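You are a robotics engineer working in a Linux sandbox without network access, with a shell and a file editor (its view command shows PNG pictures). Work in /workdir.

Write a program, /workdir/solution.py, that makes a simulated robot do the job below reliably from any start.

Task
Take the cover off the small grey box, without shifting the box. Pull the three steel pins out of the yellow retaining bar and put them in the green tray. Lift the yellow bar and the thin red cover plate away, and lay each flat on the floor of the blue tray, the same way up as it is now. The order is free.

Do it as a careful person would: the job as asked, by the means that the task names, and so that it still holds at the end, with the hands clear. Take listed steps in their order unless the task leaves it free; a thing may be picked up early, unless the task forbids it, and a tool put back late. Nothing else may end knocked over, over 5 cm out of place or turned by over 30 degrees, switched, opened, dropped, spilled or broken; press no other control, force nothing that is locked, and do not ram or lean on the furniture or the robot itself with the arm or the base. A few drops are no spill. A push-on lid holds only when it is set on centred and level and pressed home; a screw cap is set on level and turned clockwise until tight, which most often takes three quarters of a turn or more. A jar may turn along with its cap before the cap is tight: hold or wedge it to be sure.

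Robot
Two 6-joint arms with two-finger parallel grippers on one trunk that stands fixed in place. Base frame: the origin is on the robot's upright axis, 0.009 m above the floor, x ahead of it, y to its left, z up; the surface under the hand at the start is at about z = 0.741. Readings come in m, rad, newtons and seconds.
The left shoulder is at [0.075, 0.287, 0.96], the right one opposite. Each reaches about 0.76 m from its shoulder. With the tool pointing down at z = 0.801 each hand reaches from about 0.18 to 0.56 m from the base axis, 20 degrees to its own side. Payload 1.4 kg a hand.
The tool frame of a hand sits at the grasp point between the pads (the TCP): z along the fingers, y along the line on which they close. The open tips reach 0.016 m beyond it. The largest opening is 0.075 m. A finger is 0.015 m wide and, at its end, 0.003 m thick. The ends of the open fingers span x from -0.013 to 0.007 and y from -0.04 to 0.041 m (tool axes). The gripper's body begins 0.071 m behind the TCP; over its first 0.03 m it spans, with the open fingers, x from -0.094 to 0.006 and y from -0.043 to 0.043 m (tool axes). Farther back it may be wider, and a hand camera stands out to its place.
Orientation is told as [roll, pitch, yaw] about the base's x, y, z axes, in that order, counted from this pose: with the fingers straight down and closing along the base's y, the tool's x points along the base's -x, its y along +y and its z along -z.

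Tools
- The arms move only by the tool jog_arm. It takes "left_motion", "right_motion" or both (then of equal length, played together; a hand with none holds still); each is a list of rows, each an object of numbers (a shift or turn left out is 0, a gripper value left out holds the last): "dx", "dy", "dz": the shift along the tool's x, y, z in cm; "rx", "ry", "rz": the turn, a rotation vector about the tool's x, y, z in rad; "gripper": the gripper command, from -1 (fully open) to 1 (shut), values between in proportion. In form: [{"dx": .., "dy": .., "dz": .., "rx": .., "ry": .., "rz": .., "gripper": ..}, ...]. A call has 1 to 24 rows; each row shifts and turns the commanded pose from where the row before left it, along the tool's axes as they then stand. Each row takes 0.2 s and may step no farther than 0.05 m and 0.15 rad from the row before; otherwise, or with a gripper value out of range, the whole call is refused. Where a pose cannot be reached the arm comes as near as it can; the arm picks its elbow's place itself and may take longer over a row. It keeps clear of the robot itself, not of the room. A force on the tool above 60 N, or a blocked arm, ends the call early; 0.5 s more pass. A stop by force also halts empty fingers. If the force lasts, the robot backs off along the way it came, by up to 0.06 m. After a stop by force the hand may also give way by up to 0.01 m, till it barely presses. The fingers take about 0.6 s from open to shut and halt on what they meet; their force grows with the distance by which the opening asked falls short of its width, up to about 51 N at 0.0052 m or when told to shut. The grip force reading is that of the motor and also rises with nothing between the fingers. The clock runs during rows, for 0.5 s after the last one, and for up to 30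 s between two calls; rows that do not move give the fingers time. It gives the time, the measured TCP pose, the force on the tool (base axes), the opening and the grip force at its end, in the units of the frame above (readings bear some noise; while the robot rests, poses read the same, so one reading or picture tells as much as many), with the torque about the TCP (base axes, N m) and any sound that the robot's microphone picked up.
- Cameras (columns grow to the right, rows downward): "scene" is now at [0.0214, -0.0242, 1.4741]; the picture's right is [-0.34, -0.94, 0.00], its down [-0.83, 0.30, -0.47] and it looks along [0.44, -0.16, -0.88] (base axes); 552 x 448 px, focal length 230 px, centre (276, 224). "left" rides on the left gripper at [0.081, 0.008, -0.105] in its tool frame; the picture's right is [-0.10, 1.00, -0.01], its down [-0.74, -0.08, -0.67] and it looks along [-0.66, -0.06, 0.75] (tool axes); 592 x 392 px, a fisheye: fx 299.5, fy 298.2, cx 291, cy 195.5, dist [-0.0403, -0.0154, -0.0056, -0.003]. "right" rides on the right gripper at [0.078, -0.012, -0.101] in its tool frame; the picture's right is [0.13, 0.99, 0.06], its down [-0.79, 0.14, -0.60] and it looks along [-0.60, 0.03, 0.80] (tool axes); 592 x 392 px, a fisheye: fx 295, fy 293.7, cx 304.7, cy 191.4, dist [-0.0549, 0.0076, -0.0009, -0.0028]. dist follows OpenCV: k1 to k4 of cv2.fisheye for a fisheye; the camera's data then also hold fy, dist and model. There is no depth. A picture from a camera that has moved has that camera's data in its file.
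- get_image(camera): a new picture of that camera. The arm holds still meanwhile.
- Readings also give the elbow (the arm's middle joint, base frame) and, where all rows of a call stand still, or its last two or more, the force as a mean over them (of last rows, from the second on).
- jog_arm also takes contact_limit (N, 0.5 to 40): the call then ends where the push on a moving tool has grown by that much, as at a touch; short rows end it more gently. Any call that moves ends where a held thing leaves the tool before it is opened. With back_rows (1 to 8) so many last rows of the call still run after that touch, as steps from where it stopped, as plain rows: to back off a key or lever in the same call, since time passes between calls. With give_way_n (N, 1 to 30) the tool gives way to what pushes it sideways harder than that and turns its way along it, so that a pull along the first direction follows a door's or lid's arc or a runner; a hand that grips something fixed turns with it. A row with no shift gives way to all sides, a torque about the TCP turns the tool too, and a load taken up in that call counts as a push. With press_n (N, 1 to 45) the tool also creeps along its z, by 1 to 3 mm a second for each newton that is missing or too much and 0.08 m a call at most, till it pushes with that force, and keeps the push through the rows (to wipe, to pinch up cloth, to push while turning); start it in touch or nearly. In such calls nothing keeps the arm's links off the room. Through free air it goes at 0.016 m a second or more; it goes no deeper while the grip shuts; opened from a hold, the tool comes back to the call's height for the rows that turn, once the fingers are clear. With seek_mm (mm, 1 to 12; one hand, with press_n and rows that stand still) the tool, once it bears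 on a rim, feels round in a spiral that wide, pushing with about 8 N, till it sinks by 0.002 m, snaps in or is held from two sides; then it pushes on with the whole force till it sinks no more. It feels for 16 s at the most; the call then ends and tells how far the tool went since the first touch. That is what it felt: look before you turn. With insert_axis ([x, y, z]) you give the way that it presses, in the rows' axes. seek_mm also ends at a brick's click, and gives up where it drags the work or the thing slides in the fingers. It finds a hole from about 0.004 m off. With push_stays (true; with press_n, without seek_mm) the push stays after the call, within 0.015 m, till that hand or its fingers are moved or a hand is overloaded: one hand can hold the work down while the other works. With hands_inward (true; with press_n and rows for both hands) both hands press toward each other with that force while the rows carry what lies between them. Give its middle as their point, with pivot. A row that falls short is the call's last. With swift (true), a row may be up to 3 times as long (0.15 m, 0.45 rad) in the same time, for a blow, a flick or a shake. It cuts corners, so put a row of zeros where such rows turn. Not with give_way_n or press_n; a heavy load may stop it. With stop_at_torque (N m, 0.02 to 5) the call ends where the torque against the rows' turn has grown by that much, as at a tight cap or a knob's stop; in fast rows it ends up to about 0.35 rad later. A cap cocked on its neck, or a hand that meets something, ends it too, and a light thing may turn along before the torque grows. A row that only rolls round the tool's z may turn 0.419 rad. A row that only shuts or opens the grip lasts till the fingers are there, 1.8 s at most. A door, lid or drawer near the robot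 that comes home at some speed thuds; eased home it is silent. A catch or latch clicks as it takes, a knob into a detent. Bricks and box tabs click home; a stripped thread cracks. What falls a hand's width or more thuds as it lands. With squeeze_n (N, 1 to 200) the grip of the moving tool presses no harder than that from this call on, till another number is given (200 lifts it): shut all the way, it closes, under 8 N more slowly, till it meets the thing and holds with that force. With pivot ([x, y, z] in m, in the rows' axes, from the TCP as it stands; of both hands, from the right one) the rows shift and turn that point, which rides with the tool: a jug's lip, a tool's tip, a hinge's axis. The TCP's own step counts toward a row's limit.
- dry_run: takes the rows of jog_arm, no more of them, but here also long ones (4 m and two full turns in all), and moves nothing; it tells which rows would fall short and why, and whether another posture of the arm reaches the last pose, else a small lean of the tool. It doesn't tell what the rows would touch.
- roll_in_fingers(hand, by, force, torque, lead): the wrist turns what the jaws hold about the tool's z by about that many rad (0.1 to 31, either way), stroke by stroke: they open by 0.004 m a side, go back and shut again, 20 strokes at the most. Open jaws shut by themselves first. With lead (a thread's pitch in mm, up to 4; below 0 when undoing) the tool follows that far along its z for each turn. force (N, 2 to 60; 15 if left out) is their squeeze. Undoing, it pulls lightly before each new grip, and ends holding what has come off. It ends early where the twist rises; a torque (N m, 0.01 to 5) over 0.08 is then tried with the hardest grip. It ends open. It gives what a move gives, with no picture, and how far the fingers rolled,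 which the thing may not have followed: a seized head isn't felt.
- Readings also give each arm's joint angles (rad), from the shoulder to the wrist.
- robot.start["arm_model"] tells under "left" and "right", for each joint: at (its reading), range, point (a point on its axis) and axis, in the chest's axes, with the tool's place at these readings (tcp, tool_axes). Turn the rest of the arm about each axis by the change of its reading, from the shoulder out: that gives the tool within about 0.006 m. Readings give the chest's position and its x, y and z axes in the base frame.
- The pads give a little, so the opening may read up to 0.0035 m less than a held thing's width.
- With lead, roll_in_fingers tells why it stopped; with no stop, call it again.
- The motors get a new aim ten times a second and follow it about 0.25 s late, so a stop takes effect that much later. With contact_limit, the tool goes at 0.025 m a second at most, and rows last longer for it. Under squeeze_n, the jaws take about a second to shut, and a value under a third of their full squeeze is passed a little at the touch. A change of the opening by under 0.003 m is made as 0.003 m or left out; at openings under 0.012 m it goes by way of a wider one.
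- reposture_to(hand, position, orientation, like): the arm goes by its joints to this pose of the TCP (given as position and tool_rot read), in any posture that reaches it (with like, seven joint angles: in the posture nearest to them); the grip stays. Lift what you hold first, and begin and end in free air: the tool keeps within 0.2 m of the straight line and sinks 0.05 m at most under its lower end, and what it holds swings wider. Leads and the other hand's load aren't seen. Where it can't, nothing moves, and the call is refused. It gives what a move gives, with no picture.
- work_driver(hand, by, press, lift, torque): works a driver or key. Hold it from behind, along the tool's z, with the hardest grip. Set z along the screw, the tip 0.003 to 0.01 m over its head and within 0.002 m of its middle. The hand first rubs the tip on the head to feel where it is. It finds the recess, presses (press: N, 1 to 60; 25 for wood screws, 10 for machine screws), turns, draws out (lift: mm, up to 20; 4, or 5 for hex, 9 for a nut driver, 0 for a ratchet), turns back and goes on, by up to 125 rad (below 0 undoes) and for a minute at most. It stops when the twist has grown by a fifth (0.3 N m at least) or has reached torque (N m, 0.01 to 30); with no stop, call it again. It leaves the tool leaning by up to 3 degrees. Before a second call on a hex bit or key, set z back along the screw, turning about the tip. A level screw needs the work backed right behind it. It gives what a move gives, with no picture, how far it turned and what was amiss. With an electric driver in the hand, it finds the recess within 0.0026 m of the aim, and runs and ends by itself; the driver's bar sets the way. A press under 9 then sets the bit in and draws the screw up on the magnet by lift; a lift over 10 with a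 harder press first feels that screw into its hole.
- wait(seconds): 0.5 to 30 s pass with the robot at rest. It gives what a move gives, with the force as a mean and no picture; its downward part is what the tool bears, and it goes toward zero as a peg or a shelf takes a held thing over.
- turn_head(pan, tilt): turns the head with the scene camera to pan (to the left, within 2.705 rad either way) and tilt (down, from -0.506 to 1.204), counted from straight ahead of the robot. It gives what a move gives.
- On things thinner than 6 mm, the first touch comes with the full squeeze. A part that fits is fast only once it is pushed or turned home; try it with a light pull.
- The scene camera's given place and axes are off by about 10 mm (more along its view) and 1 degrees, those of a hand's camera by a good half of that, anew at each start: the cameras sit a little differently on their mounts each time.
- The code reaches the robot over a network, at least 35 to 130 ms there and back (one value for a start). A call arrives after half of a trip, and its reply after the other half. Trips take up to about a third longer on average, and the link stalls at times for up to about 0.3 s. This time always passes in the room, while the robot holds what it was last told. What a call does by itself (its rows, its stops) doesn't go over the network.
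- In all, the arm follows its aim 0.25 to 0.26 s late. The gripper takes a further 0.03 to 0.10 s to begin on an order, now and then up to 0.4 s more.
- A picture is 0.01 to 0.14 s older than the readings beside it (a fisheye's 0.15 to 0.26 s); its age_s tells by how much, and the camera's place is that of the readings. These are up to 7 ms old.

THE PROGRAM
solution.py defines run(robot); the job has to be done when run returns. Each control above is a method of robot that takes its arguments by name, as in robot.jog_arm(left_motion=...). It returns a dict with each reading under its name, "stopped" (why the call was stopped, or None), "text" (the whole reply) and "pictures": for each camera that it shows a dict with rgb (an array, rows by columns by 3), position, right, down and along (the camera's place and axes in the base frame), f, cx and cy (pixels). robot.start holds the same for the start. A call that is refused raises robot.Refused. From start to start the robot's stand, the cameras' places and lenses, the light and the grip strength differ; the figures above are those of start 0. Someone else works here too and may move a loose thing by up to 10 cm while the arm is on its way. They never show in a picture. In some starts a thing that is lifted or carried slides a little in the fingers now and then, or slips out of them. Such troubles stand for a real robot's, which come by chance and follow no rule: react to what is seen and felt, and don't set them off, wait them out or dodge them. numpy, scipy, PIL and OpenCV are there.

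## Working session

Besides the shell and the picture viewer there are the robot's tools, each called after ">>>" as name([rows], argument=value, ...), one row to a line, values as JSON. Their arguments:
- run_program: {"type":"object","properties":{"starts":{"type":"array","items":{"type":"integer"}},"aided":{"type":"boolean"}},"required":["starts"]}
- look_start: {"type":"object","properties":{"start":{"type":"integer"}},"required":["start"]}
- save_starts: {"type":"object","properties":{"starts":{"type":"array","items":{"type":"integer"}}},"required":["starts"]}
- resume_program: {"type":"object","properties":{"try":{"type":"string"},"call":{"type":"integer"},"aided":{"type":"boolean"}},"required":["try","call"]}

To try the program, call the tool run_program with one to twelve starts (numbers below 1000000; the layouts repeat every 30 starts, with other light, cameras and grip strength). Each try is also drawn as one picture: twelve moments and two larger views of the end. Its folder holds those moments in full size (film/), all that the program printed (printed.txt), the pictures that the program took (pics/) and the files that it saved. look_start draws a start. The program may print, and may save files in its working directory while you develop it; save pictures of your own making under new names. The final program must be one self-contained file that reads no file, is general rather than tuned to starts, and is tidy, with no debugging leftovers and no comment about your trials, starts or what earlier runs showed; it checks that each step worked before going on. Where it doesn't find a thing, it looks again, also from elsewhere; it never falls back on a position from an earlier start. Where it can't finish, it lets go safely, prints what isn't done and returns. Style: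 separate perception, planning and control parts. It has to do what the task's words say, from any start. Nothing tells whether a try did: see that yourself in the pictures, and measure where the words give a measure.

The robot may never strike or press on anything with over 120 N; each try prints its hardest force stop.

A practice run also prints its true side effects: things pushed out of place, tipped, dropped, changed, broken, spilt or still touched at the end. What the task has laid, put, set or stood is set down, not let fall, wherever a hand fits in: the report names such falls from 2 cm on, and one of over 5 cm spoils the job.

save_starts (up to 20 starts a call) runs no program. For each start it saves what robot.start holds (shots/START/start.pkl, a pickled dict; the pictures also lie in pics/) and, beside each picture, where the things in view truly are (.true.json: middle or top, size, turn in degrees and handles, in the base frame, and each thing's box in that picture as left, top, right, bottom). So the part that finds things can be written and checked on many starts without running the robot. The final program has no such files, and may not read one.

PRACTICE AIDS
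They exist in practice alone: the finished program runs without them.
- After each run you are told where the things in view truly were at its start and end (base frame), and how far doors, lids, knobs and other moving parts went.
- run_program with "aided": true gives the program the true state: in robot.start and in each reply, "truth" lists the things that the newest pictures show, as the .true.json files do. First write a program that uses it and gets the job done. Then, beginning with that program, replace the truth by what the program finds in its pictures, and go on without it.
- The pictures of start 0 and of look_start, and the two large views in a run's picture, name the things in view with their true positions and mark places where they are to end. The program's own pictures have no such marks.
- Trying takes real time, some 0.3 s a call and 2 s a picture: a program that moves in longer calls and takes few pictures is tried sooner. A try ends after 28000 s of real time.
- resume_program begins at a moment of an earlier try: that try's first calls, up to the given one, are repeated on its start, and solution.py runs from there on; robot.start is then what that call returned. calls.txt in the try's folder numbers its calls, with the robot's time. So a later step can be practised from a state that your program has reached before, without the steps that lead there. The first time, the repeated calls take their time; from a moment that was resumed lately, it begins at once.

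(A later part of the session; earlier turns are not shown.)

```bash
cd /workdir && ls -la . src dev runs && cat src/0_geometry.py src/1_shapes.py
```

```text
.:
total 132
drwxr-xr-x  9 agent agent  4096 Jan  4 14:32 .
drwxr-xr-x 22 root  root   4096 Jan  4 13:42 ..
drwxr-xr-x  2 agent agent  4096 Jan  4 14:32 dev
-rw-r--r--  1 agent agent 21686 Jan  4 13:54 list.txt
-rw-r--r--  1 agent agent   574 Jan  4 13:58 mont.py
drwxr-xr-x  2 agent agent  4096 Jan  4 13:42 pics
drwxr-xr-x 11 agent agent  4096 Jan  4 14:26 runs
drwxr-xr-x 52 agent agent  4096 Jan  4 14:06 shots
-rw-r--r--  1 agent agent 10451 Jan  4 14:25 solution.py
drwxr-xr-x  2 agent agent  4096 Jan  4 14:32 src
drwxr-xr-x  3 agent agent  4096 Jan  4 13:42 start0
-rw-r--r--  1 agent agent  1570 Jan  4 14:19 t_f.py
-rw-r--r--  1 agent agent   800 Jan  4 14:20 t_fi.py
-rw-r--r--  1 agent agent  1019 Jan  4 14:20 t_fi2.py
-rw-r--r--  1 agent agent  4525 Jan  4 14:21 t_fi3.py
-rw-r--r--  1 agent agent   768 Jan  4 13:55 t_k.py
-rw-r--r--  1 agent agent   730 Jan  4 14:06 t_k2.py
-rw-r--r--  1 agent agent   483 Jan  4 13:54 t_list.py
-rw-r--r--  1 agent agent   558 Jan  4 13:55 t_list2.py
-rw-r--r--  1 agent agent  1042 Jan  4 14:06 t_list3.py
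-rw-r--r--  1 agent agent  1598 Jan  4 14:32 t_p1.py
-rw-r--r--  1 agent agent  4465 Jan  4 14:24 t_v1.py
-rw-r--r--  1 agent agent  1928 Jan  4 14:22 t_v2.py
drwxr-xr-x  2 agent agent  4096 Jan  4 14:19 v

dev:
total 576
drwxr-xr-x 2 agent agent   4096 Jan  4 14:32 .
drwxr-xr-x 9 agent agent   4096 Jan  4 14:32 ..
-rw-r--r-- 1 agent agent   3365 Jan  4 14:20 base.py
-rw-r--r-- 1 agent agent    864 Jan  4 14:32 draw.py
-rw-r--r-- 1 agent agent   2508 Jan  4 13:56 e1.py
-rw-r--r-- 1 agent agent   2952 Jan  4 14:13 e2.py
-rw-r--r-- 1 agent agent   3412 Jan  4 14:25 e3.py
-rw-r--r-- 1 agent agent   5638 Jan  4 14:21 finger.pkl
-rw-r--r-- 1 agent agent 546533 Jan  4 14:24 poses.pkl
-rw-r--r-- 1 agent agent   3954 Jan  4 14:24 vis.py

runs:
total 44
drwxr-xr-x 11 agent agent 4096 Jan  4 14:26 .
drwxr-xr-x  9 agent agent 4096 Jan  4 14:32 ..
drwxr-xr-x  4 agent agent 4096 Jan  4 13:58 003_start0
drwxr-xr-x  4 agent agent 4096 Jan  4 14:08 005_start0
drwxr-xr-x  4 agent agent 4096 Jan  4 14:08 005_start1
drwxr-xr-x  4 agent agent 4096 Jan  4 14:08 005_start2
drwxr-xr-x  4 agent agent 4096 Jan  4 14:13 005_start8
drwxr-xr-x  4 agent agent 4096 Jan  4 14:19 006_start0
drwxr-xr-x  4 agent agent 4096 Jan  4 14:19 006_start1
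drwxr-xr-x  4 agent agent 4096 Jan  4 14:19 006_start2
drwxr-xr-x  4 agent agent 4096 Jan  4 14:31 007_start1

src:
total 48
drwxr-xr-x 2 agent agent  4096 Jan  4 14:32 .
drwxr-xr-x 9 agent agent  4096 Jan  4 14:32 ..
-rw-r--r-- 1 agent agent  7039 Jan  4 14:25 0_geometry.py
-rw-r--r-- 1 agent agent  4873 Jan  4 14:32 1_shapes.py
-rw-r--r-- 1 agent agent 22545 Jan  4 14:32 2_perception.py
"""Take the pins, the retaining bar and the cover plate off the grey box.

Perception fits the outlines of the known parts to every picture; one Kalman
filter holds the parts' poses together with the errors of the arms and cameras.
Planning picks grasps, set-down spots and paths that are within reach and clear
of everything.  Control steers the soft joints there.  The job repeats "look,
move the next part, check" until every part is seen where it belongs.

Poses are 4x4 matrices in metres, in the base frame lowered to the table top.
"""
from collections import namedtuple

import cv2
import numpy as np
from scipy.spatial.transform import Rotation

# --------------------------------------------------------------------------
# Geometry
# --------------------------------------------------------------------------

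MM = 0.001
DEG = np.pi / 180
X, Y, Z = np.eye(3)
TABLE_GUESS = 0.75 * Z  # the cameras find how far the robot stands off this
TOOL_DOWN = np.diag([-1.0, 1.0, -1.0])


def norm(v):
    return np.linalg.norm(v, axis=-1)


def unit(v):
    return v / (norm(v)[..., None] + 1e-12)


def dot(a, b):
    return (a * b).sum(-1)


def times(matrix, v):
    return (matrix @ np.asarray(v)[..., None])[..., 0]


def rotation(vector):
    vector = np.asarray(vector, float)
    return Rotation.from_rotvec(vector.reshape(-1, 3)).as_matrix().reshape(vector.shape + (3,))


def turn(axis, angle):
    return rotation(np.asarray(angle)[..., None] * axis)


def angle_about(axis, a, b):
    """The turn about the axis that takes direction a to direction b."""
    return np.arctan2(dot(np.cross(a, b), axis), dot(a, b) - dot(a, axis) * dot(b, axis))


def frame(position=(0, 0, 0), axes=np.eye(3)):
    position = np.asarray(position, float)
    pose = np.zeros(np.broadcast_shapes(position.shape[:-1], axes.shape[:-2]) + (4, 4))
    pose[..., :3, :3], pose[..., :3, 3], pose[..., 3, 3] = axes, position, 1
    return pose


def origin(pose):
    return pose[..., :3, 3]


def axes_of(pose):
    return pose[..., :3, :3]


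def yaw_of(pose):
    return np.arctan2(pose[..., 1, 0], pose[..., 0, 0])


def tilt_of(pose):
    return np.arccos(np.clip(pose[..., 2, 2], -1, 1))


def inverse(pose):
    back = axes_of(pose).swapaxes(-1, -2)
    return frame(-times(back, origin(pose)), back)


def apply(pose, points):
    return np.asarray(points) @ axes_of(pose).swapaxes(-1, -2) + origin(pose)[..., None, :]


def raised(pose, height):
    return frame(origin(pose) + np.asarray(height)[..., None] * Z, axes_of(pose))


def nudged(pose, change):
    """The pose shifted by change[:3] and turned about its own origin by change[3:]."""
    return frame(origin(pose) + change[..., :3], rotation(change[..., 3:]) @ axes_of(pose))


def difference(goal, pose):
    """The nudge that takes the pose to the goal."""
    relative = axes_of(goal) @ axes_of(pose).swapaxes(-1, -2)
    vector = Rotation.from_matrix(relative.reshape(-1, 3, 3)).as_rotvec()
    return np.concatenate([origin(goal) - origin(pose), vector.reshape(relative.shape[:-1])], -1)


def line(start, goal, step, turn_step=0.1):
    """Evenly spaced poses after the start, up to and including the goal."""
    change = difference(goal, start)
    count = int(max(norm(change[:3]) / step, norm(change[3:]) / turn_step)) + 1
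    return nudged(start, np.arange(1, count + 1)[:, None] / count * change)


def grid(*values):
    """Every combination of the values, one to a row."""
    return np.stack(np.meshgrid(*values, indexing="ij"), -1).reshape(-1, len(values))


def hand_axes(heading, lean):
    """Tool axes with level jaws and the fingers leaning from straight down toward a heading."""
    return turn(Z, heading) @ turn(-Y, lean) @ TOOL_DOWN


class Kinematics:
    """One arm: a base yaw, three parallel pitch joints and two wrist axes that cross."""

    def __init__(self, start, side):
        model = start["arm_model"][side]
        used = [i for i, axis in enumerate(model["axis"]) if any(axis)]
        chest = np.array(start["chest position"]) - TABLE_GUESS
        self.home, self.limits, points, axes = (
            np.array(model[key], float)[used] for key in ("at", "range", "point", "axis"))
        self.points, self.axes = points + chest, unit(axes)
        tool_axes = Rotation.from_matrix(np.transpose(model["tool_axes"])).as_matrix()
        self.tool = frame(model["tcp"] + chest, tool_axes)
        self.shoulder = self.points[0]

    def forward(self, q):
        """The tool's pose, a point on each joint's axis, and those axes."""
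        carried, points, axes = np.broadcast_to(np.eye(4), q.shape[:-1] + (4, 4)), [], []
        for i, (point, axis) in enumerate(zip(self.points, self.axes)):
            points.append(times(axes_of(carried), point) + origin(carried))
            axes.append(times(axes_of(carried), axis))
            swing = turn(axis, q[..., i] - self.home[i])
            carried = carried @ frame(point - times(swing, point), swing)
        return carried @ self.tool, np.stack(points, -2), np.stack(axes, -2)

    def jacobian(self, q):
        pose, points, axes = self.forward(q)
        shifts = np.cross(axes, origin(pose)[..., None, :] - points)
        return np.concatenate([shifts, axes], -1).swapaxes(-1, -2)

    def solve(self, pose):
        """Joint angles for the pose; beyond reach they are those of the stretched arm."""
        p, (yaw_axis, pitch_axis, _, _, side_axis, roll_axis) = self.points, self.axes
        crossing = p[5] + roll_axis * dot(p[4] - p[5], roll_axis)
        moved = pose @ inverse(self.tool)
        wrist = times(axes_of(moved), crossing) + origin(moved) - p[0]
        yaw = angle_about(yaw_axis, crossing - p[0], wrist)
        unturn = turn(yaw_axis, -yaw)
        rest = unturn @ axes_of(moved)
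        pointing = times(rest, roll_axis)
        side = np.arccos(dot(pitch_axis, roll_axis)) - np.arccos(np.clip(dot(pitch_axis, pointing), -1, 1))
        side = side * np.sign(dot(pitch_axis, np.cross(side_axis, roll_axis)))
        pitch = angle_about(pitch_axis, times(turn(side_axis, side), roll_axis), pointing)
        roll = angle_about(roll_axis, pitch_axis @ rest, times(turn(side_axis, -side), pitch_axis))

        upper, fore = p[2] - p[1], p[3] - p[2]
        reach = times(unturn, wrist) + p[0] - p[1] - times(turn(pitch_axis, pitch), crossing - p[3])
        cosine = (dot(reach, reach) - upper @ upper - fore @ fore) / (2 * norm(upper) * norm(fore))
        bend = angle_about(pitch_axis, upper, fore)
        elbow = np.sign(bend) * np.arccos(np.clip(cosine, -1, 1)) - bend
        lift = angle_about(pitch_axis, upper + times(turn(pitch_axis, elbow), fore), reach)
        q = self.home + np.stack([yaw, lift, elbow, pitch - lift - elbow, side, roll], -1)
        return (q + np.pi) % (2 * np.pi) - np.pi

    def slack(self, q):
        """The least angle left to a joint limit or to a nearly straight elbow."""
        to_limits = np.minimum(q - self.limits[:, 0], self.limits[:, 1] - q).min(-1)
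        return np.minimum(to_limits, (q[..., 2] - 0.3) / 2)


# --------------------------------------------------------------------------
# Shapes
# --------------------------------------------------------------------------

Outline = namedtuple("Outline", "points normals tangents edges")


def joined(pieces):
    """One outline from straight or curved pieces of (points, normals, tangents)."""
    columns = zip(*((*np.broadcast_arrays(*piece), np.full(len(piece[0]), i)) for i, piece in enumerate(pieces)))
    return Outline(*map(np.concatenate, columns))


def spread(half, step):
    count = int(np.clip(2 * half / step, 1, 60))
    return ((np.arange(count) + 0.5) / count * 2 - 1)[:, None] * half


class Block:
    """A box with rounded edges, its long side along x."""

    def __init__(self, size, bevel):
        self.half, self.bevel = np.array(size) * MM / 2, bevel * MM
        self.boxes = [(np.zeros(3), self.half)]

    def outline(self, eye, step):
        core, pieces = self.half - self.bevel, []
        for along, a, b in ((X, Y, Z), (Y, Z, X), (Z, X, Y)):
            for first, second in ((a, b), (a, -b), (-a, b), (-a, -b)):
                middle = (first + second) * core
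                normal = unit(np.cross(along, eye - middle))
                normal *= np.sign(normal @ (first + second))
                if normal @ first >= 0 and normal @ second >= 0:
                    pieces.append((middle + self.bevel * normal + spread(core @ along, step) * along, normal, along))
        return joined(pieces)

    def skin(self):
        """Points all over the surface."""
        points = grid(*(np.linspace(-h, h, int(h / (4 * MM)) + 2) for h in self.half))
        return points[np.isclose(np.abs(points), self.half).any(1)]


class Tray(Block):
    WALL, FLOOR, LABEL = 5 * MM, 4 * MM, 42 * MM

    def __init__(self, size):
        super().__init__(size, 1)
        self.inside = self.half[:2] - self.WALL
        self.boxes = []
        for side, thickness in ((X, self.WALL), (-X, self.WALL), (Y, self.WALL), (-Y, self.WALL), (-Z, self.FLOOR)):
            self.boxes.append((side * (self.half - thickness / 2), np.where(side, thickness / 2, self.half)))

    def outline(self, eye, step):
        """The outline without the middles of the lower edges, which a label may cover."""
        whole = super().outline(eye, step)
        low = whole.points[:, 2] < self.bevel - self.half[2]
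        keep = ~low | (np.abs(dot(whole.points, whole.tangents)) > self.LABEL)
        return Outline(*(column[keep] for column in whole))


class Rod(Block):
    """A chamfered cylinder along z."""

    def outline(self, eye, step):
        radius, length = self.half[0], self.half[2] - self.bevel
        facing, width = np.arctan2(eye[1], eye[0]), np.arccos(min(1, radius / norm(eye[:2])))
        pieces = []
        for sign in (-1, 1):
            normal = turn(Z, facing + sign * width) @ X
            pieces.append((radius * normal + spread(length, step) * Z, normal, Z))
            in_view = sign * eye[2] > length
            span = np.pi - width if in_view else width
            out = turn(Z, facing + np.pi * in_view + spread(span, step / radius)[:, 0]) @ X
            points, tangents = radius * out + sign * length * Z, np.cross(Z, out)
            normals = unit(np.cross(tangents, eye - points))
            pieces.append((points, normals * np.sign(dot(normals, out + sign * Z))[:, None], tangents))
        return joined(pieces)


class Jaws:
    """Both fingers at some opening, in the tool frame."""

    WIDEST = 75 * MM
    # One finger's rim as the hand camera sees it, with y counted from the pad.
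    RIM = MM * np.array([
        [-38.7, 1.76, -25.25], [-27.39, 1.01, -12.53], [-15.98, 0.25, 0.27], [-3.35, 0.35, 14.86],
        [7.11, 0.3, 14.62], [8.59, 1.73, 13.54], [8.12, 2.95, 13.32], [8.27, 7.36, -11.94],
        [8.54, 7.8, -14.35], [8.59, 15.18, -32.06], [8.64, 20.61, -45.08]])
    ROOT = MM * np.array([[9, 25, -55], [9, 26, -75], [-30, 26, -100], [-70, 3, -100], [-70, 3, -60]])
    TIP_CORNERS = RIM[3:5] * [1, 0, 1]

    def __init__(self, opening):
        finger = np.vstack([self.RIM, self.ROOT]) + opening / 2 * Y
        self.fingers = [finger, finger * [1, -1, 1]]

    def outline(self, eye, step):
        pieces = []
        for finger, sign in zip(self.fingers, (1, -1)):
            for a, b in zip(finger, finger[1:len(self.RIM)]):
                normal = sign * unit(np.cross(eye - a, b - a))
                points = (a + b) / 2 + spread(norm(b - a) / 2, min(step, norm(b - a) / 3.5)) * unit(b - a)
                pieces.append((points, normal, unit(b - a)))
        return joined(pieces)


BOX = Block((100, 45, 60), 3)
PLATE = Block((60, 40, 4), 0.5)
BAR = Block((137, 25, 16), 1)
PIN = Rod((10, 10, 36), 0.5)
GREEN_TRAY = Tray((150, 100, 25))
BLUE_TRAY = Tray((160, 150, 14))
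PIN_SEATS = frame(MM * np.array([[-56, 0, 14], [56, 0, 14], [0, 0, 14]]))
```

```bash
cd /workdir && cat src/2_perception.py
```

```text
# --------------------------------------------------------------------------
# Perception
# --------------------------------------------------------------------------

LEAST_CONTRAST = {"blue": 0.15, "green": 0.08, "yellow": 0.15, "red": 0.25, "dark": 0.25, "grey": 0.08}


def upright(shift, yaw):
    """Spread of a pose that rests on a known level surface."""
    return np.array([shift, shift, 0.1 * MM, 0.1 * DEG, 0.1 * DEG, yaw])


def anyhow(shift, angle):
    return np.repeat([shift, angle], 3)


def wrench(points, normals, pivot, axes=np.eye(3)):
    """How far each point moves along its normal for a nudge about the pivot, given in these axes."""
    return np.hstack([normals @ axes, np.cross(points - pivot, normals) @ axes])


class Belief:
    """Mean and covariance of everything that is estimated."""

    def __init__(self):
        self.mean, self.cov = np.zeros(0), np.zeros((0, 0))

    def add(self, sigma):
        slot = slice(len(self.mean), len(self.mean) + len(sigma))
        self.mean, self.cov = np.pad(self.mean, (0, len(sigma))), np.pad(self.cov, (0, len(sigma)))
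        self.loosen(slot, sigma)
        return slot

    def loosen(self, slot, sigma):
        self.cov[slot, slot] += np.diag(np.square(sigma))

    def forget(self, slot, sigma, keep=0.0):
        self.mean[slot] *= keep
        self.cov[slot] *= keep
        self.cov[:, slot] *= keep
        self.loosen(slot, sigma * np.sqrt(1 - keep ** 2))

    def sharpened(self, information):
        """The covariance after measurements that carry this information."""
        cov = np.linalg.solve(np.eye(len(self.mean)) + self.cov @ information, self.cov)
        return (cov + cov.T) / 2


class Hand:
    """Where a hand and its camera truly are, given what the motors read."""

    PLAY = anyhow(1.3 * MM, 0.25 * DEG)

    def __init__(self, belief, start, side):
        self.belief, self.side = belief, side
        self.kinematics = Kinematics(start, side)
        self.reading = self.last_seen = self.kinematics.tool
        self.opening = start[side + "_opening"]
        self.given_mount = inverse(self.reading) @ given_pose(start["pictures"][side])
        self.mount_slot = belief.add(anyhow(6 * MM, 0.35 * DEG))
        joints, tool, base = np.full(6, 2 * DEG), anyhow(2 * MM, 1 * DEG), anyhow(12 * MM, 1 * DEG)
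        self.slot = belief.add(np.concatenate([joints, tool, base, self.PLAY]))
        # These errors turn the tool by degrees, yet leave the fingertips near their reading.
        at_tips = self.error_model(self.reading)[:3] / (MM * np.array([[7], [7], [12]]))
        information = np.zeros_like(belief.cov)
        information[self.slot, self.slot] = at_tips.T @ at_tips
        belief.cov = belief.sharpened(information)

    def error_model(self, reading):
        """The tool's nudge for each unit of joint, tool, base and play error."""
        model = np.zeros(reading.shape[:-2] + (6, 24))
        model[..., :6] = self.kinematics.jacobian(self.kinematics.solve(reading))
        model[..., :3, 6:9] = model[..., 3:, 9:12] = axes_of(reading)
        model[..., 12:18] = model[..., 18:] = np.eye(6)
        model[..., :3, 15:18] = np.cross((origin(reading) - self.kinematics.shoulder)[..., None, :], np.eye(3))
        return model

    def error(self, reading):
        return self.error_model(reading) @ self.belief.mean[self.slot]

    def reading_for(self, pose):
        return nudged(pose, -self.error(nudged(pose, -self.error(pose))))

    def joints_for(self, pose):
        return self.kinematics.solve(self.reading_for(pose))

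    def forget_play(self):
        """The gears' play is the less known the farther the hand has moved since its last picture."""
        moved = norm(difference(self.reading, self.last_seen) * anyhow(1, 0.15))
        self.belief.forget(slice(self.slot.stop - 6, self.slot.stop), self.PLAY, 0.9 * np.exp(-moved / 0.1))
        self.last_seen = self.reading

    @property
    def pose(self):
        return nudged(self.reading, self.error(self.reading))

    @property
    def mount(self):
        return nudged(self.given_mount, self.belief.mean[self.mount_slot])


class Thing:
    """A rigid thing whose pose is kept relative to its holder: a hand, another thing or none."""

    def __init__(self, belief, name, shape, colour):
        self.belief, self.name, self.shape, self.colour = belief, name, shape, colour
        self.slot = belief.add(anyhow(MM, DEG))
        self.holder, self.guess = None, None

    def put(self, pose, sigma, holder=None):
        self.holder, self.guess = holder, inverse(holder.pose) @ pose if holder else pose
        self.belief.forget(self.slot, sigma)

    def lose(self):
        self.holder, self.guess = None, None

    @property
    def known(self):
        return self.guess is not None and getattr(self.holder, "known", True)

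    @property
    def relative(self):
        return nudged(self.guess, self.belief.mean[self.slot])

    @property
    def pose(self):
        return self.holder.pose @ self.relative if self.holder else self.relative


def given_pose(picture):
    axes = np.transpose([picture["right"], picture["down"], picture["along"]])
    return frame(picture["position"] - TABLE_GUESS, Rotation.from_matrix(axes).as_matrix())


def sample(image, pixels, outside=None):
    pixels = pixels.astype(np.float32)
    border = cv2.BORDER_REPLICATE if outside is None else cv2.BORDER_CONSTANT
    return cv2.remap(image, pixels[..., 0], pixels[..., 1], cv2.INTER_LINEAR, None, border, outside or 0)


class View:
    """A picture with its lens, its colour maps and the mask of what the robot hides."""

    def __init__(self, picture, hand):
        self.hand, self.given = hand, given_pose(picture)
        self.focal = np.array([picture["f"], picture.get("fy", picture["f"])])
        self.centre = np.array([picture["cx"], picture["cy"]]) - 0.5
        self.fisheye = picture["dist"] if picture.get("model") == "fisheye" else None
        self.rgb = np.asarray(picture["rgb"], np.float32)
        self.hidden = np.zeros(self.rgb.shape[:2], np.float32)
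        level = np.log(cv2.GaussianBlur(self.rgb, (0, 0), 0.7) + 15)
        r, g, b = level.transpose(2, 0, 1)
        self.maps = {
            "blue": b - r - 0.25 * g,
            "green": 0.85 * g - (r + b) / 2 - 0.5 * np.maximum(np.abs(r - b) - 0.25, 0),
            "yellow": np.minimum(r, g) - b - np.maximum(np.abs(r - g - 0.08) - 0.1, 0),
            "red": r - np.maximum(g, b),
            "dark": -level.max(2),
            "grey": level}

    def project(self, points):
        """Pixels of points that are given in the camera's frame."""
        flat, depth = points[..., :2], points[..., 2:]
        if self.fisheye is None:
            return flat / np.maximum(depth, 0.02) * self.focal + self.centre
        angle = np.arctan2(norm(flat)[..., None], depth)
        bent = angle * np.polyval([*self.fisheye[::-1], 1], np.minimum(angle, 1.25) ** 2)
        return unit(flat) * bent * self.focal + self.centre

    def hide_own_hand(self):
        def pixels(points):
            return self.project(apply(inverse(self.hand.mount), points)).round().astype(np.int32)

        body = pixels(grid([0], np.linspace(-55, 55, 9), [-56]) * MM)
        body = np.vstack([body, body[[-1, 0]] + np.int32([0, len(self.hidden)])])
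        for polygon in [body] + [pixels(finger) for finger in Jaws(self.hand.opening).fingers]:
            cv2.fillPoly(self.hidden, [polygon], 1)
        rows, columns = np.indices(self.hidden.shape)
        self.hidden[norm((np.dstack([columns, rows]) - self.centre) / self.focal) > 0.97] = 1
        self.hidden = cv2.dilate(self.hidden, np.ones((7, 7)))

    def hide_balls(self, centres, radii):
        for centre, radius, pixel in zip(centres, radii, self.project(centres)):
            if centre[2] > radius:
                distance = centre[2] if self.fisheye is None else norm(centre)
                cv2.circle(self.hidden, tuple(map(int, pixel)), int(self.focal[0] * radius / distance) + 4, 1, -1)

    def across(self, image, pixels, normals, offsets, outside=None):
        """The image along each normal, averaged a little along the edge."""
        spots = pixels[:, None] + offsets[..., None] * normals[:, None]
        sideways = (normals[:, ::-1] * [1, -1])[:, None]
        return sum(sample(image, spots + shift * sideways, outside) for shift in (-1, 0, 1)) / 3

    def find_edges(self, colour, pixels, normals, reach):
        """How far out along each normal the colour ends, and how much to trust that (0 to 1)."""
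        offsets = np.arange(-np.ceil(reach.max()) - 2, np.ceil(reach.max()) + 2.1, 0.5)
        profile = self.across(self.maps[colour], pixels, normals, offsets)
        drop, offsets = (profile[:, :-8] - profile[:, 8:]) / LEAST_CONTRAST[colour], offsets[4:-4]
        if colour == "grey":
            drop = np.abs(drop).max(2)
        drop[self.across(self.hidden, pixels, normals, offsets, 1) > 0] = 0
        nearness = np.exp(-0.5 * (offsets / reach[:, None]) ** 2) * (np.abs(offsets) <= reach[:, None])
        best = (np.minimum(drop, 4 + 0.1 * drop) * nearness).argmax(1)
        contrast, found = drop[np.arange(len(best)), best], offsets[best]
        for _ in range(3):
            colours = self.across(self.rgb, pixels, normals, found[:, None] + np.linspace(-3, 3, 13)) + 5
            inner, outer = colours[:, :3].mean(1), colours[:, -3:].mean(1)
            change = inner - outer
            if colour not in ("dark", "grey"):  # go by hue alone, which shadows leave in place
                change = change - unit(inner + outer) * dot(change, unit(inner + outer))[:, None]
            share = dot(colours[:, 3:-3].mean(1) - outer, change) / (dot(inner - outer, change) + 1e-6)
            found = found + np.clip((share - 0.5) * 3.5, -0.6, 0.6)
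        glare = np.maximum(inner, outer).max(1) > 250
        return found, (contrast > 1) * np.minimum(contrast / 2.5, 1) ** 2 * np.where(glare, 0.2, 1)


Match = namedtuple("Match", "rows offsets trust edges pixels")
Support = namedtuple("Support", "share count")


def robust_normal_equations(match, residuals, width, weight):
    """Information and pull of a match; each edge may be off as a whole, and outliers fade."""
    w = weight * match.trust / (1 + (residuals / width) ** 2) ** 2 / width ** 2
    members = (match.edges == np.unique(match.edges)[:, None]) * w
    edge_trust = (members @ match.trust + 1e-9) / (members.sum(1) + 1e-9)
    shared = members @ match.rows
    damped = shared.T / (members.sum(1) + weight * edge_trust / (0.3 * width) ** 2)
    weighted = match.rows.T * w
    return weighted @ match.rows - damped @ shared, weighted @ match.offsets - damped @ (members @ match.offsets)


def blocked(eye, points, half):
    """Whether a centred box of this half size stands between the eye and each point."""
    rays = np.where(points == eye, 1e-9, points - eye)
    low, high = (-half - eye) / rays, (half - eye) / rays
    enter, leave = np.minimum(low, high).max(1), np.maximum(low, high).min(1)
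    return (enter < leave) & (leave > 0) & (enter < 1 - 3 * MM / norm(rays))


class World:
    """All that is known of the parts, the hands and the cameras."""

    def __init__(self, start):
        self.belief = belief = Belief()
        self.hands = {side: Hand(belief, start, side) for side in ("left", "right")}
        self.head_slot = belief.add(anyhow(14 * MM, 1.2 * DEG))
        self.green = Thing(belief, "green tray", GREEN_TRAY, "green")
        self.blue = Thing(belief, "blue tray", BLUE_TRAY, "blue")
        self.box = Thing(belief, "grey box", BOX, "grey")
        self.plate = Thing(belief, "red plate", PLATE, "red")
        self.bar = Thing(belief, "yellow bar", BAR, "yellow")
        self.pins = [Thing(belief, f"pin {i + 1}", PIN, "grey") for i in range(len(PIN_SEATS))]

    @property
    def things(self):
        return [t for t in (self.green, self.blue, self.box, self.plate, self.bar, *self.pins) if t.known]

    def eye(self, view):
        if view.hand:
            return view.hand.pose @ view.hand.mount
        return nudged(view.given, self.belief.mean[self.head_slot])

    def view_of(self, camera, picture):
        """Prepare a picture; wide open fingers in it also show how the camera sits on its hand."""
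        hand = self.hands.get(camera)
        view = View(picture, hand)
        if hand:
            hand.reading = view.given @ inverse(hand.given_mount)
            hand.forget_play()
            if hand.opening > Jaws.WIDEST - MM:
                self.fit(view, [hand])
            view.hide_own_hand()
        for other in self.hands.values():
            if other is not hand:
                centres, radii = arm_balls(other)
                view.hide_balls(apply(inverse(self.eye(view)), centres), radii)
        return view

    def match(self, view, target, poses, limit):
        """Compare a thing's outline, or that of the hand's own fingers, with the picture."""
        hand, eye, pose = view.hand, poses[view], poses[target]
        shape, colour = (Jaws(Jaws.WIDEST), "dark") if target is hand else (target.shape, target.colour)
        seen_from = origin(inverse(pose) @ eye)
        outline = shape.outline(seen_from, (2 if shape is PIN else 3) * norm(seen_from) / view.focal[0])
        points, outward = apply(pose, outline.points), outline.normals @ axes_of(pose).T
        pixels, ahead, beside = (view.project(apply(inverse(eye) @ pose, outline.points + 1e-5 * direction))
                                 for direction in (0, outline.tangents, outline.normals))
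        normals = unit(ahead - pixels)[:, ::-1] * [1, -1]
        scale = dot(beside - pixels, normals) / 1e-5
        normals *= np.sign(scale)[:, None]

        visible = sample(view.hidden, pixels[:, None] + normals[:, None] * [[-3], [3]], 1).max(1) == 0
        for other in self.things:
            if other is not target and target is not hand:
                into = inverse(poses[other])
                for middle, half in other.shape.boxes:
                    margin = [2 * MM, 2 * MM, 0] if other.shape is PIN else 0.3 * MM
                    visible &= ~blocked(origin(into @ eye) - middle, apply(into, points) - middle, half + margin)
        if not visible.any():
            return None
        points, outward, pixels, normals = points[visible], outward[visible], pixels[visible], normals[visible]

        rows = np.zeros((len(points), len(self.belief.mean)))
        link = target
        while isinstance(link, Thing):
            rows[:, link.slot] = wrench(points, outward, origin(poses[link]), axes_of(poses[link.holder]))
            link = link.holder
        rows[:, hand.mount_slot if hand else self.head_slot] = -wrench(points, outward, origin(eye), axes_of(poses[hand]))
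        for mover, sign in ((link, 1), (hand, -1)):
            if mover and link is not hand:
                rows[:, mover.slot] = sign * wrench(points, outward, origin(poses[mover])) @ mover.error_model(mover.reading)
        rows *= np.abs(scale[visible, None])
        reach = np.clip(3 * np.sqrt(dot(rows @ self.belief.cov, rows)), 3, limit)
        return Match(rows, *view.find_edges(colour, pixels, normals, reach), outline.edges[visible], pixels)

    def fit(self, view, targets, limits=(40, 20, 10, 5, 3, 3)):
        """Update the belief from the targets' outlines; tells how well the picture supports each."""
        belief, prior = self.belief, self.belief.mean.copy()
        for limit in limits:
            poses = {body: body.pose for body in [*self.things, *self.hands.values()]}
            poses.update({view: self.eye(view), None: np.eye(4)})
            matches = {t: m for t in targets if (m := self.match(view, t, poses, limit))}
            step = np.zeros_like(prior)
            for width in np.geomspace(limit / 1.5, max(0.7, limit / 8), 4):
                information, pull = np.zeros_like(belief.cov), np.zeros_like(prior)
                for target, m in matches.items():
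                    weight = 0.15 if getattr(target, "colour", "") == "grey" else 1
                    more, extra = robust_normal_equations(m, m.offsets - m.rows @ step, width, weight)
                    information += more
                    pull += extra
                cov = belief.sharpened(information)
                step = prior - belief.mean + cov @ (pull + information @ (belief.mean - prior))
            belief.mean += step
        belief.cov = cov
        return {t: Support(np.mean((m.trust > 0) & (np.abs(m.offsets - m.rows @ step) < 1.5)), len(m.trust))
                for t, m in matches.items()}

    def track(self, view):
        """Follow all things in the picture; returns those that should show in it but do not."""
        missing = []
        for thing in self.things:
            self.belief.loosen(thing.slot, upright(0.15 * MM, 0.1 * DEG) * [1, 1, 0, 0, 0, 1])
        while True:
            before = self.belief.mean.copy(), self.belief.cov.copy()
            self.support = self.fit(view, [t for t in self.things if t not in missing])
            doubtful = [t for t, s in self.support.items() if s.count >= 20 and s.share < 0.4]
            if not doubtful:
                return missing
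            missing.append(min(doubtful, key=lambda t: self.support[t].share))
            self.belief.mean, self.belief.cov = before

    def patches(self, view, colour, half, height, count=3):
        """Level poses at this height where the picture shows a patch of the colour and half size."""
        cell, cells = 2.5 * MM, 480
        middle = np.array([0.5, 0, height])
        lattice = (np.dstack([*np.indices((cells, cells)), np.full((cells, cells), cells / 2)]) - cells / 2) * cell
        pixels = view.project(apply(inverse(self.eye(view)), lattice + middle))
        seen = 1 - sample(view.hidden, pixels, 1)
        value = sample(view.maps[colour], pixels)
        layers = np.dstack([seen, seen * value, seen * value ** 2])
        long, wide = (2 * half[:2] / cell).round().astype(int)
        found = []
        for yaw in np.arange(0, 180, 5) * DEG:
            turned = sample(layers, (lattice @ turn(Z, yaw).T)[..., 1::-1] / cell + cells / 2, 0)

            def averages(rows, columns):
                sums = cv2.blur(turned, (columns | 1, rows | 1))
                return sums[..., 0], *(sums[..., k] / (sums[..., 0] + 1e-4) for k in (1, 2))

            share, inner, square = averages(long - 2, wide - 2)
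            drops = []
            for axis, size, strip in ((0, long, averages(3, wide)), (1, wide, averages(long, 3))):
                for shift in (size // 2 + 5, -(size // 2 + 5)):
                    drops.append(np.where(np.roll(strip[0], shift, axis) > 0.2, inner - np.roll(strip[1], shift, axis), 0))
            score = np.mean(drops, 0) + np.min(drops, 0) - np.sqrt(np.maximum(square - inner ** 2, 0))
            score = np.where(share > 0.5, score, -1)
            peaks = np.argwhere((score == cv2.dilate(score, np.ones((15, 15)))) & (score > LEAST_CONTRAST[colour] / 2))
            found += [(score[i, j], frame(turn(Z, yaw) @ lattice[i, j] + middle, turn(Z, yaw))) for i, j in peaks]
        best = []
        for _, pose in sorted(found, key=lambda entry: -entry[0]):
            if len(best) < count and all(norm(origin(pose) - origin(other)) > 0.03 for other in best):
                best.append(pose)
        return best

    def adopt(self, view, thing, poses, sigma, least=0.55):
        """Give the thing the pose, among these, whose refined outline the picture supports best."""
        before, best = (self.belief.mean, self.belief.cov), None
        for rank, pose in enumerate(poses):
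            self.belief.mean, self.belief.cov = before[0].copy(), before[1].copy()
            thing.put(pose, sigma)
            support = self.fit(view, [thing], (12, 6, 3, 3)).get(thing, Support(0, 0))
            merit = support.share - 0.05 * rank
            if support.count >= 12 and support.share >= least and (best is None or merit > best[0]):
                best = merit, thing.pose
        self.belief.mean, self.belief.cov = before
        if best:
            thing.put(best[1], sigma)
        else:
            thing.lose()
        return best is not None

    def find_level(self, view, thing, foot):
        """Search the whole picture for a coloured thing that stands level at this height."""
        poses = self.patches(view, thing.colour, thing.shape.half, foot + thing.shape.half[2])
        return self.adopt(view, thing, poses, upright(25 * MM, 6 * DEG))

    def find_stack(self, view):
        """Find the bar, and expect the plate and the box under it and the pins in it."""
        if not self.find_level(view, self.bar, 2 * (BOX.half[2] + PLATE.half[2])):
            return False
        below = -BAR.half[2]
        for thing in (self.plate, self.box):
            thing.put(raised(self.bar.pose, below - thing.shape.half[2]), upright(3 * MM, 2 * DEG))
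            below -= 2 * thing.shape.half[2]
            shared = np.eye(len(self.belief.mean))
            shared[thing.slot, self.bar.slot] = np.eye(6)
            self.belief.cov = shared @ self.belief.cov @ shared.T
        for pin, seat in zip(self.pins, PIN_SEATS):
            pin.put(self.bar.pose @ seat, upright(MM, DEG), self.bar)
        return True


def hand_balls(hand, opening):
    """Centres (tool frame) and radii of balls that stand for the fingers, the gripper and its camera."""
    fingers = []
    for z in np.r_[14.8, 12:-20:-4, -22:-72:-8]:
        thickness = np.interp(z, [-55, -13, 14.8], [25, 7.5, 2.5])
        back, front = -3.4 - 0.88 * (14.8 - z), min(8.7, 7.1 + 0.3 * (14.8 - z))
        sides = opening / 2 / MM + np.array([0, thickness])
        fingers.append(grid(np.linspace(back, front, 3), [*sides, *-sides], [z], [0]))
    body = grid([-75, -45, -15], [-45, -15, 15, 45], [-90], [22])
    camera = (origin(hand.mount) - 10 * MM * axes_of(hand.mount)[:, 2]) / MM
    bracket = np.linspace([*camera, 12], [-20, 0, -140, 12], 5)
    balls = np.vstack([*fingers, body, bracket, [[*camera, 22], [-44, 0, -135, 38], [-44, 0, -175, 42]]]) * MM
    return balls[:, :3], balls[:, 3]


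def arm_balls(hand):
    """Balls round the whole arm as it now stands."""
    joints = hand.kinematics.forward(hand.kinematics.solve(hand.reading))[1]
    links = np.linspace(joints[1:-1], joints[2:], 9).reshape(-1, 3)
    centres, radii = hand_balls(hand, hand.opening)
    return np.vstack([links, apply(hand.pose, centres)]), np.r_[np.full(len(links), 0.045), radii + 6 * MM]
```

```bash
cd /workdir && cat dev/e3.py; cat t_p1.py; cat dev/draw.py
```

```text
BAND=np.array([3.0,15,9,7.5,7,4.5])*1e-3
class Arm:
    def __init__(s,robot,side):
        s.r=robot;s.side=side;s.k=Kinematics(robot.start,side);s.read(robot.start);s.cmd=s.k.tool.copy();s.lag=np.array([-BAND,BAND]);s.log=[]
    def read(s,d):
        s.d=d;s.pose=frame(np.array(d[s.side+'_position'])-TABLE_GUESS,Rotation.from_euler('xyz',d[s.side+'_tool_rot']).as_matrix()@TOOL_DOWN);s.q=s.k.solve(s.pose)
    def send(s,poses,**kw):
        rows=[]
        for p in poses:
            c=difference(inverse(s.cmd)@p,np.eye(4))*[100,100,100,1,1,1];rows.append(dict(zip(('dx','dy','dz','rx','ry','rz'),c.tolist())));s.cmd=p
        for i in range(0,len(rows),24): s.read(s.r.jog_arm(**{s.side+'_motion':rows[i:i+24]},**kw))
    def follow(s,Q,hold=2,relax=True):
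        q0=s.q;prev=s.q;lag=s.lag.mean(0);dirn=np.zeros(6);C=[]
        for q in Q:
            mv=np.abs(q-prev)>4e-4;dirn=np.where(mv,np.sign(q-prev),dirn);prev=np.where(mv,q,prev)
            lag=np.where(dirn>0,s.lag[1],np.where(dirn<0,s.lag[0],lag));C.append(q+lag)
        C+=[C[-1]]*hold
        if relax: C+=[Q[-1]+s.lag.mean(0)]
        s.send(s.k.forward(np.array(C))[0])
        e=Q[-1]-s.q;s.log.append((q0,Q[-1],lag,s.q,len(Q),hold,relax,s.lag.copy(),np.array(s.d[s.side+'_joint angles'])))
        for k,sg in enumerate((-1,1)): s.lag[k]+=np.where(dirn==sg,.5*np.clip(e,-.008,.008),0)
    def go(s,goal,step=.02,**kw): s.follow(s.k.solve(line(s.pose,goal,step)),**kw)
    def fine(s,goal,**kw):
        W=np.array([1,1,1,.1,.1,.1]);J=s.k.jacobian(s.q)*W[:,None];e=difference(goal,s.pose)*W;best=None
        for m in grid(*[(0,1)]*6):
            Jm=J*m;dq=np.linalg.solve(Jm.T@Jm+1e-4*np.eye(6),Jm.T@e)
            c=((e-Jm@dq)**2).sum()+((Jm*(.1*BAND+.0003))**2).sum()
            if m.any() and (best is None or c<best[0]): best=c,dq
        s.follow((s.q+best[1])[None],**kw)
def run(robot):
    import pickle
    np.set_printoptions(precision=1,suppress=True,linewidth=200);rng=np.random.default_rng(0)
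    L,A=Arm(robot,'left'),Arm(robot,'right');L.go(frame([.25,.38,.23],TOOL_DOWN))
    for i in range(24):
        g=frame(np.array([.5,-.02,.17])+rng.uniform(-1,1,3)*.02,hand_axes(.8,.6));kw=dict(hold=[2,1,0][i%3],relax=i%3<2)
        A.go(raised(g,.025),**kw);A.go(g,.006,**kw);o=[difference(A.pose,g)[:3]*1000]
        for k in range(4): A.fine(g,**kw);o.append(difference(A.pose,g)[:3]*1000)
        p=A.pose;A.read(robot.jog_arm(right_motion=[{'gripper':[.5,-.5][i%2]}]+[{'dx':0}]*4))
        print(i%3,*o,difference(A.pose,g)[3:]*1000,'drift',difference(A.pose,p)[:3]*1000)
    pickle.dump(A.log,open('log.pkl','wb'))
    def centre(tag):
        o=[]
        for sg in(1,-1):
            q=A.k.solve(A.cmd);A.send(A.k.forward(np.array([q+sg*.02*k for k in(1,2,3,2,1,0,0,0)]))[0]);o.append(difference(A.pose,A.cmd)*1000)
        print(tag,'mean offset',np.mean(o,0))
    centre('before');centre('before')
    p=A.pose;d=robot.reposture_to(hand='right',position=A.d['right_position'],orientation=A.d['right_tool_rot']);t=A.d['time'];A.read(d);A.cmd=p;print('reposture',d['time']-t,difference(A.pose,p)*1000);centre('after reposture')
    g=frame([.4,-.3,.06],hand_axes(0,.3));A.go(raised(g,.1));A.go(g);centre('table')
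    A.send(line(A.cmd,raised(g,-.1),.005),contact_limit=8);print(A.d['stopped'],A.d['right_position'],A.d['right_ft_force'],difference(A.pose,A.cmd)*1000)
    A.cmd=A.pose;A.go(g);centre('after stop')
import sys,pickle,time; sys.path.insert(0,'dev')
from draw import *
for f in ['0_geometry','1_shapes','2_perception']: exec(compile(open(f'src/{f}.py').read(),f'src/{f}.py','exec'))
np.set_printoptions(precision=1,suppress=True,linewidth=200);ims=[]
for run in ['005_start8','006_start0','006_start1','006_start2']:
    st,LOG,MOV=pickle.load(open(f'runs/{run}/log.pkl','rb'));W=World(st);t0=time.time()
    for c in('left','right'):
        W.view_of(c,st['pictures'][c]);h=W.hands[c];h.reading=frame([.25,.38 if c=='left' else -.38,.23],TOOL_DOWN)
    v=W.view_of('scene',LOG[0]['pic'])
    print(run,W.find_level(v,W.green,0),W.find_level(v,W.blue,0),W.find_stack(v),time.time()-t0)
    print([t.name for t in W.track(v)],{t.name:(round(float(s.share),2),s.count) for t,s in W.support.items()});ims.append(overlay(0,W,v,3)[400:900,550:1150]);sup={}
    for l in LOG[1:31]:
        h=W.hands[l['cam']];h.opening=l['read'][l['cam']+'_opening'];t0=time.time();v=W.view_of(l['cam'],l['pic']);p=h.pose;m=W.track(v)
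        if l['tag'] in (0,29) or [t for t in m if t.colour!='grey']: print(l['tag'],[t.name for t in m],difference(h.pose,p)*1000,axes_of(h.given_mount).T@W.belief.mean[h.mount_slot][:3]*1000,round(time.time()-t0,2))
        for t,s in W.support.items(): sup.setdefault(t.name,[]).append(s.share)
        for t in m: sup.setdefault(t.name,[]).append(0)
    print({k:np.percentile(v,[10,50]).round(2).tolist() for k,v in sup.items()})
    for t in W.things: print('  ',t.name,origin(inverse(W.bar.pose)@t.pose)*1000,round(yaw_of(t.pose)/DEG,1),end='')
    print()
tile(ims,2,'v/a.png')
import cv2,numpy as np
def overlay(g,W,view,sc=1.5):
    im=view.rgb[...,::-1].copy();im[view.hidden>0]*=.7
    im=cv2.resize(im.astype(np.uint8),None,fx=sc,fy=sc,interpolation=2)
    poses={b:b.pose for b in [*W.things,*W.hands.values()]};poses.update({view:W.eye(view),None:np.eye(4)})
    for t in W.things:
        m=W.match(view,t,poses,3)
        if m:
            for q,d,tr in zip(m.pixels,m.offsets,m.trust):
                x,y=((q+.5)*sc).astype(int);im[y:y+1+(sc>1.2),x:x+1+(sc>1.2)]=(255,0,255) if tr>0 and abs(d)<1.5 else (0,255,255)
    return im
def tile(ims,cols,out):
    h=max(i.shape[0] for i in ims);w=max(i.shape[1] for i in ims)
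    ims=[np.pad(i,((0,h-i.shape[0]),(0,w-i.shape[1]),(0,0))) for i in ims]
    while len(ims)%cols: ims.append(0*ims[0])
    cv2.imwrite(out,np.vstack([np.hstack(ims[i:i+cols]) for i in range(0,len(ims),cols)]))
```

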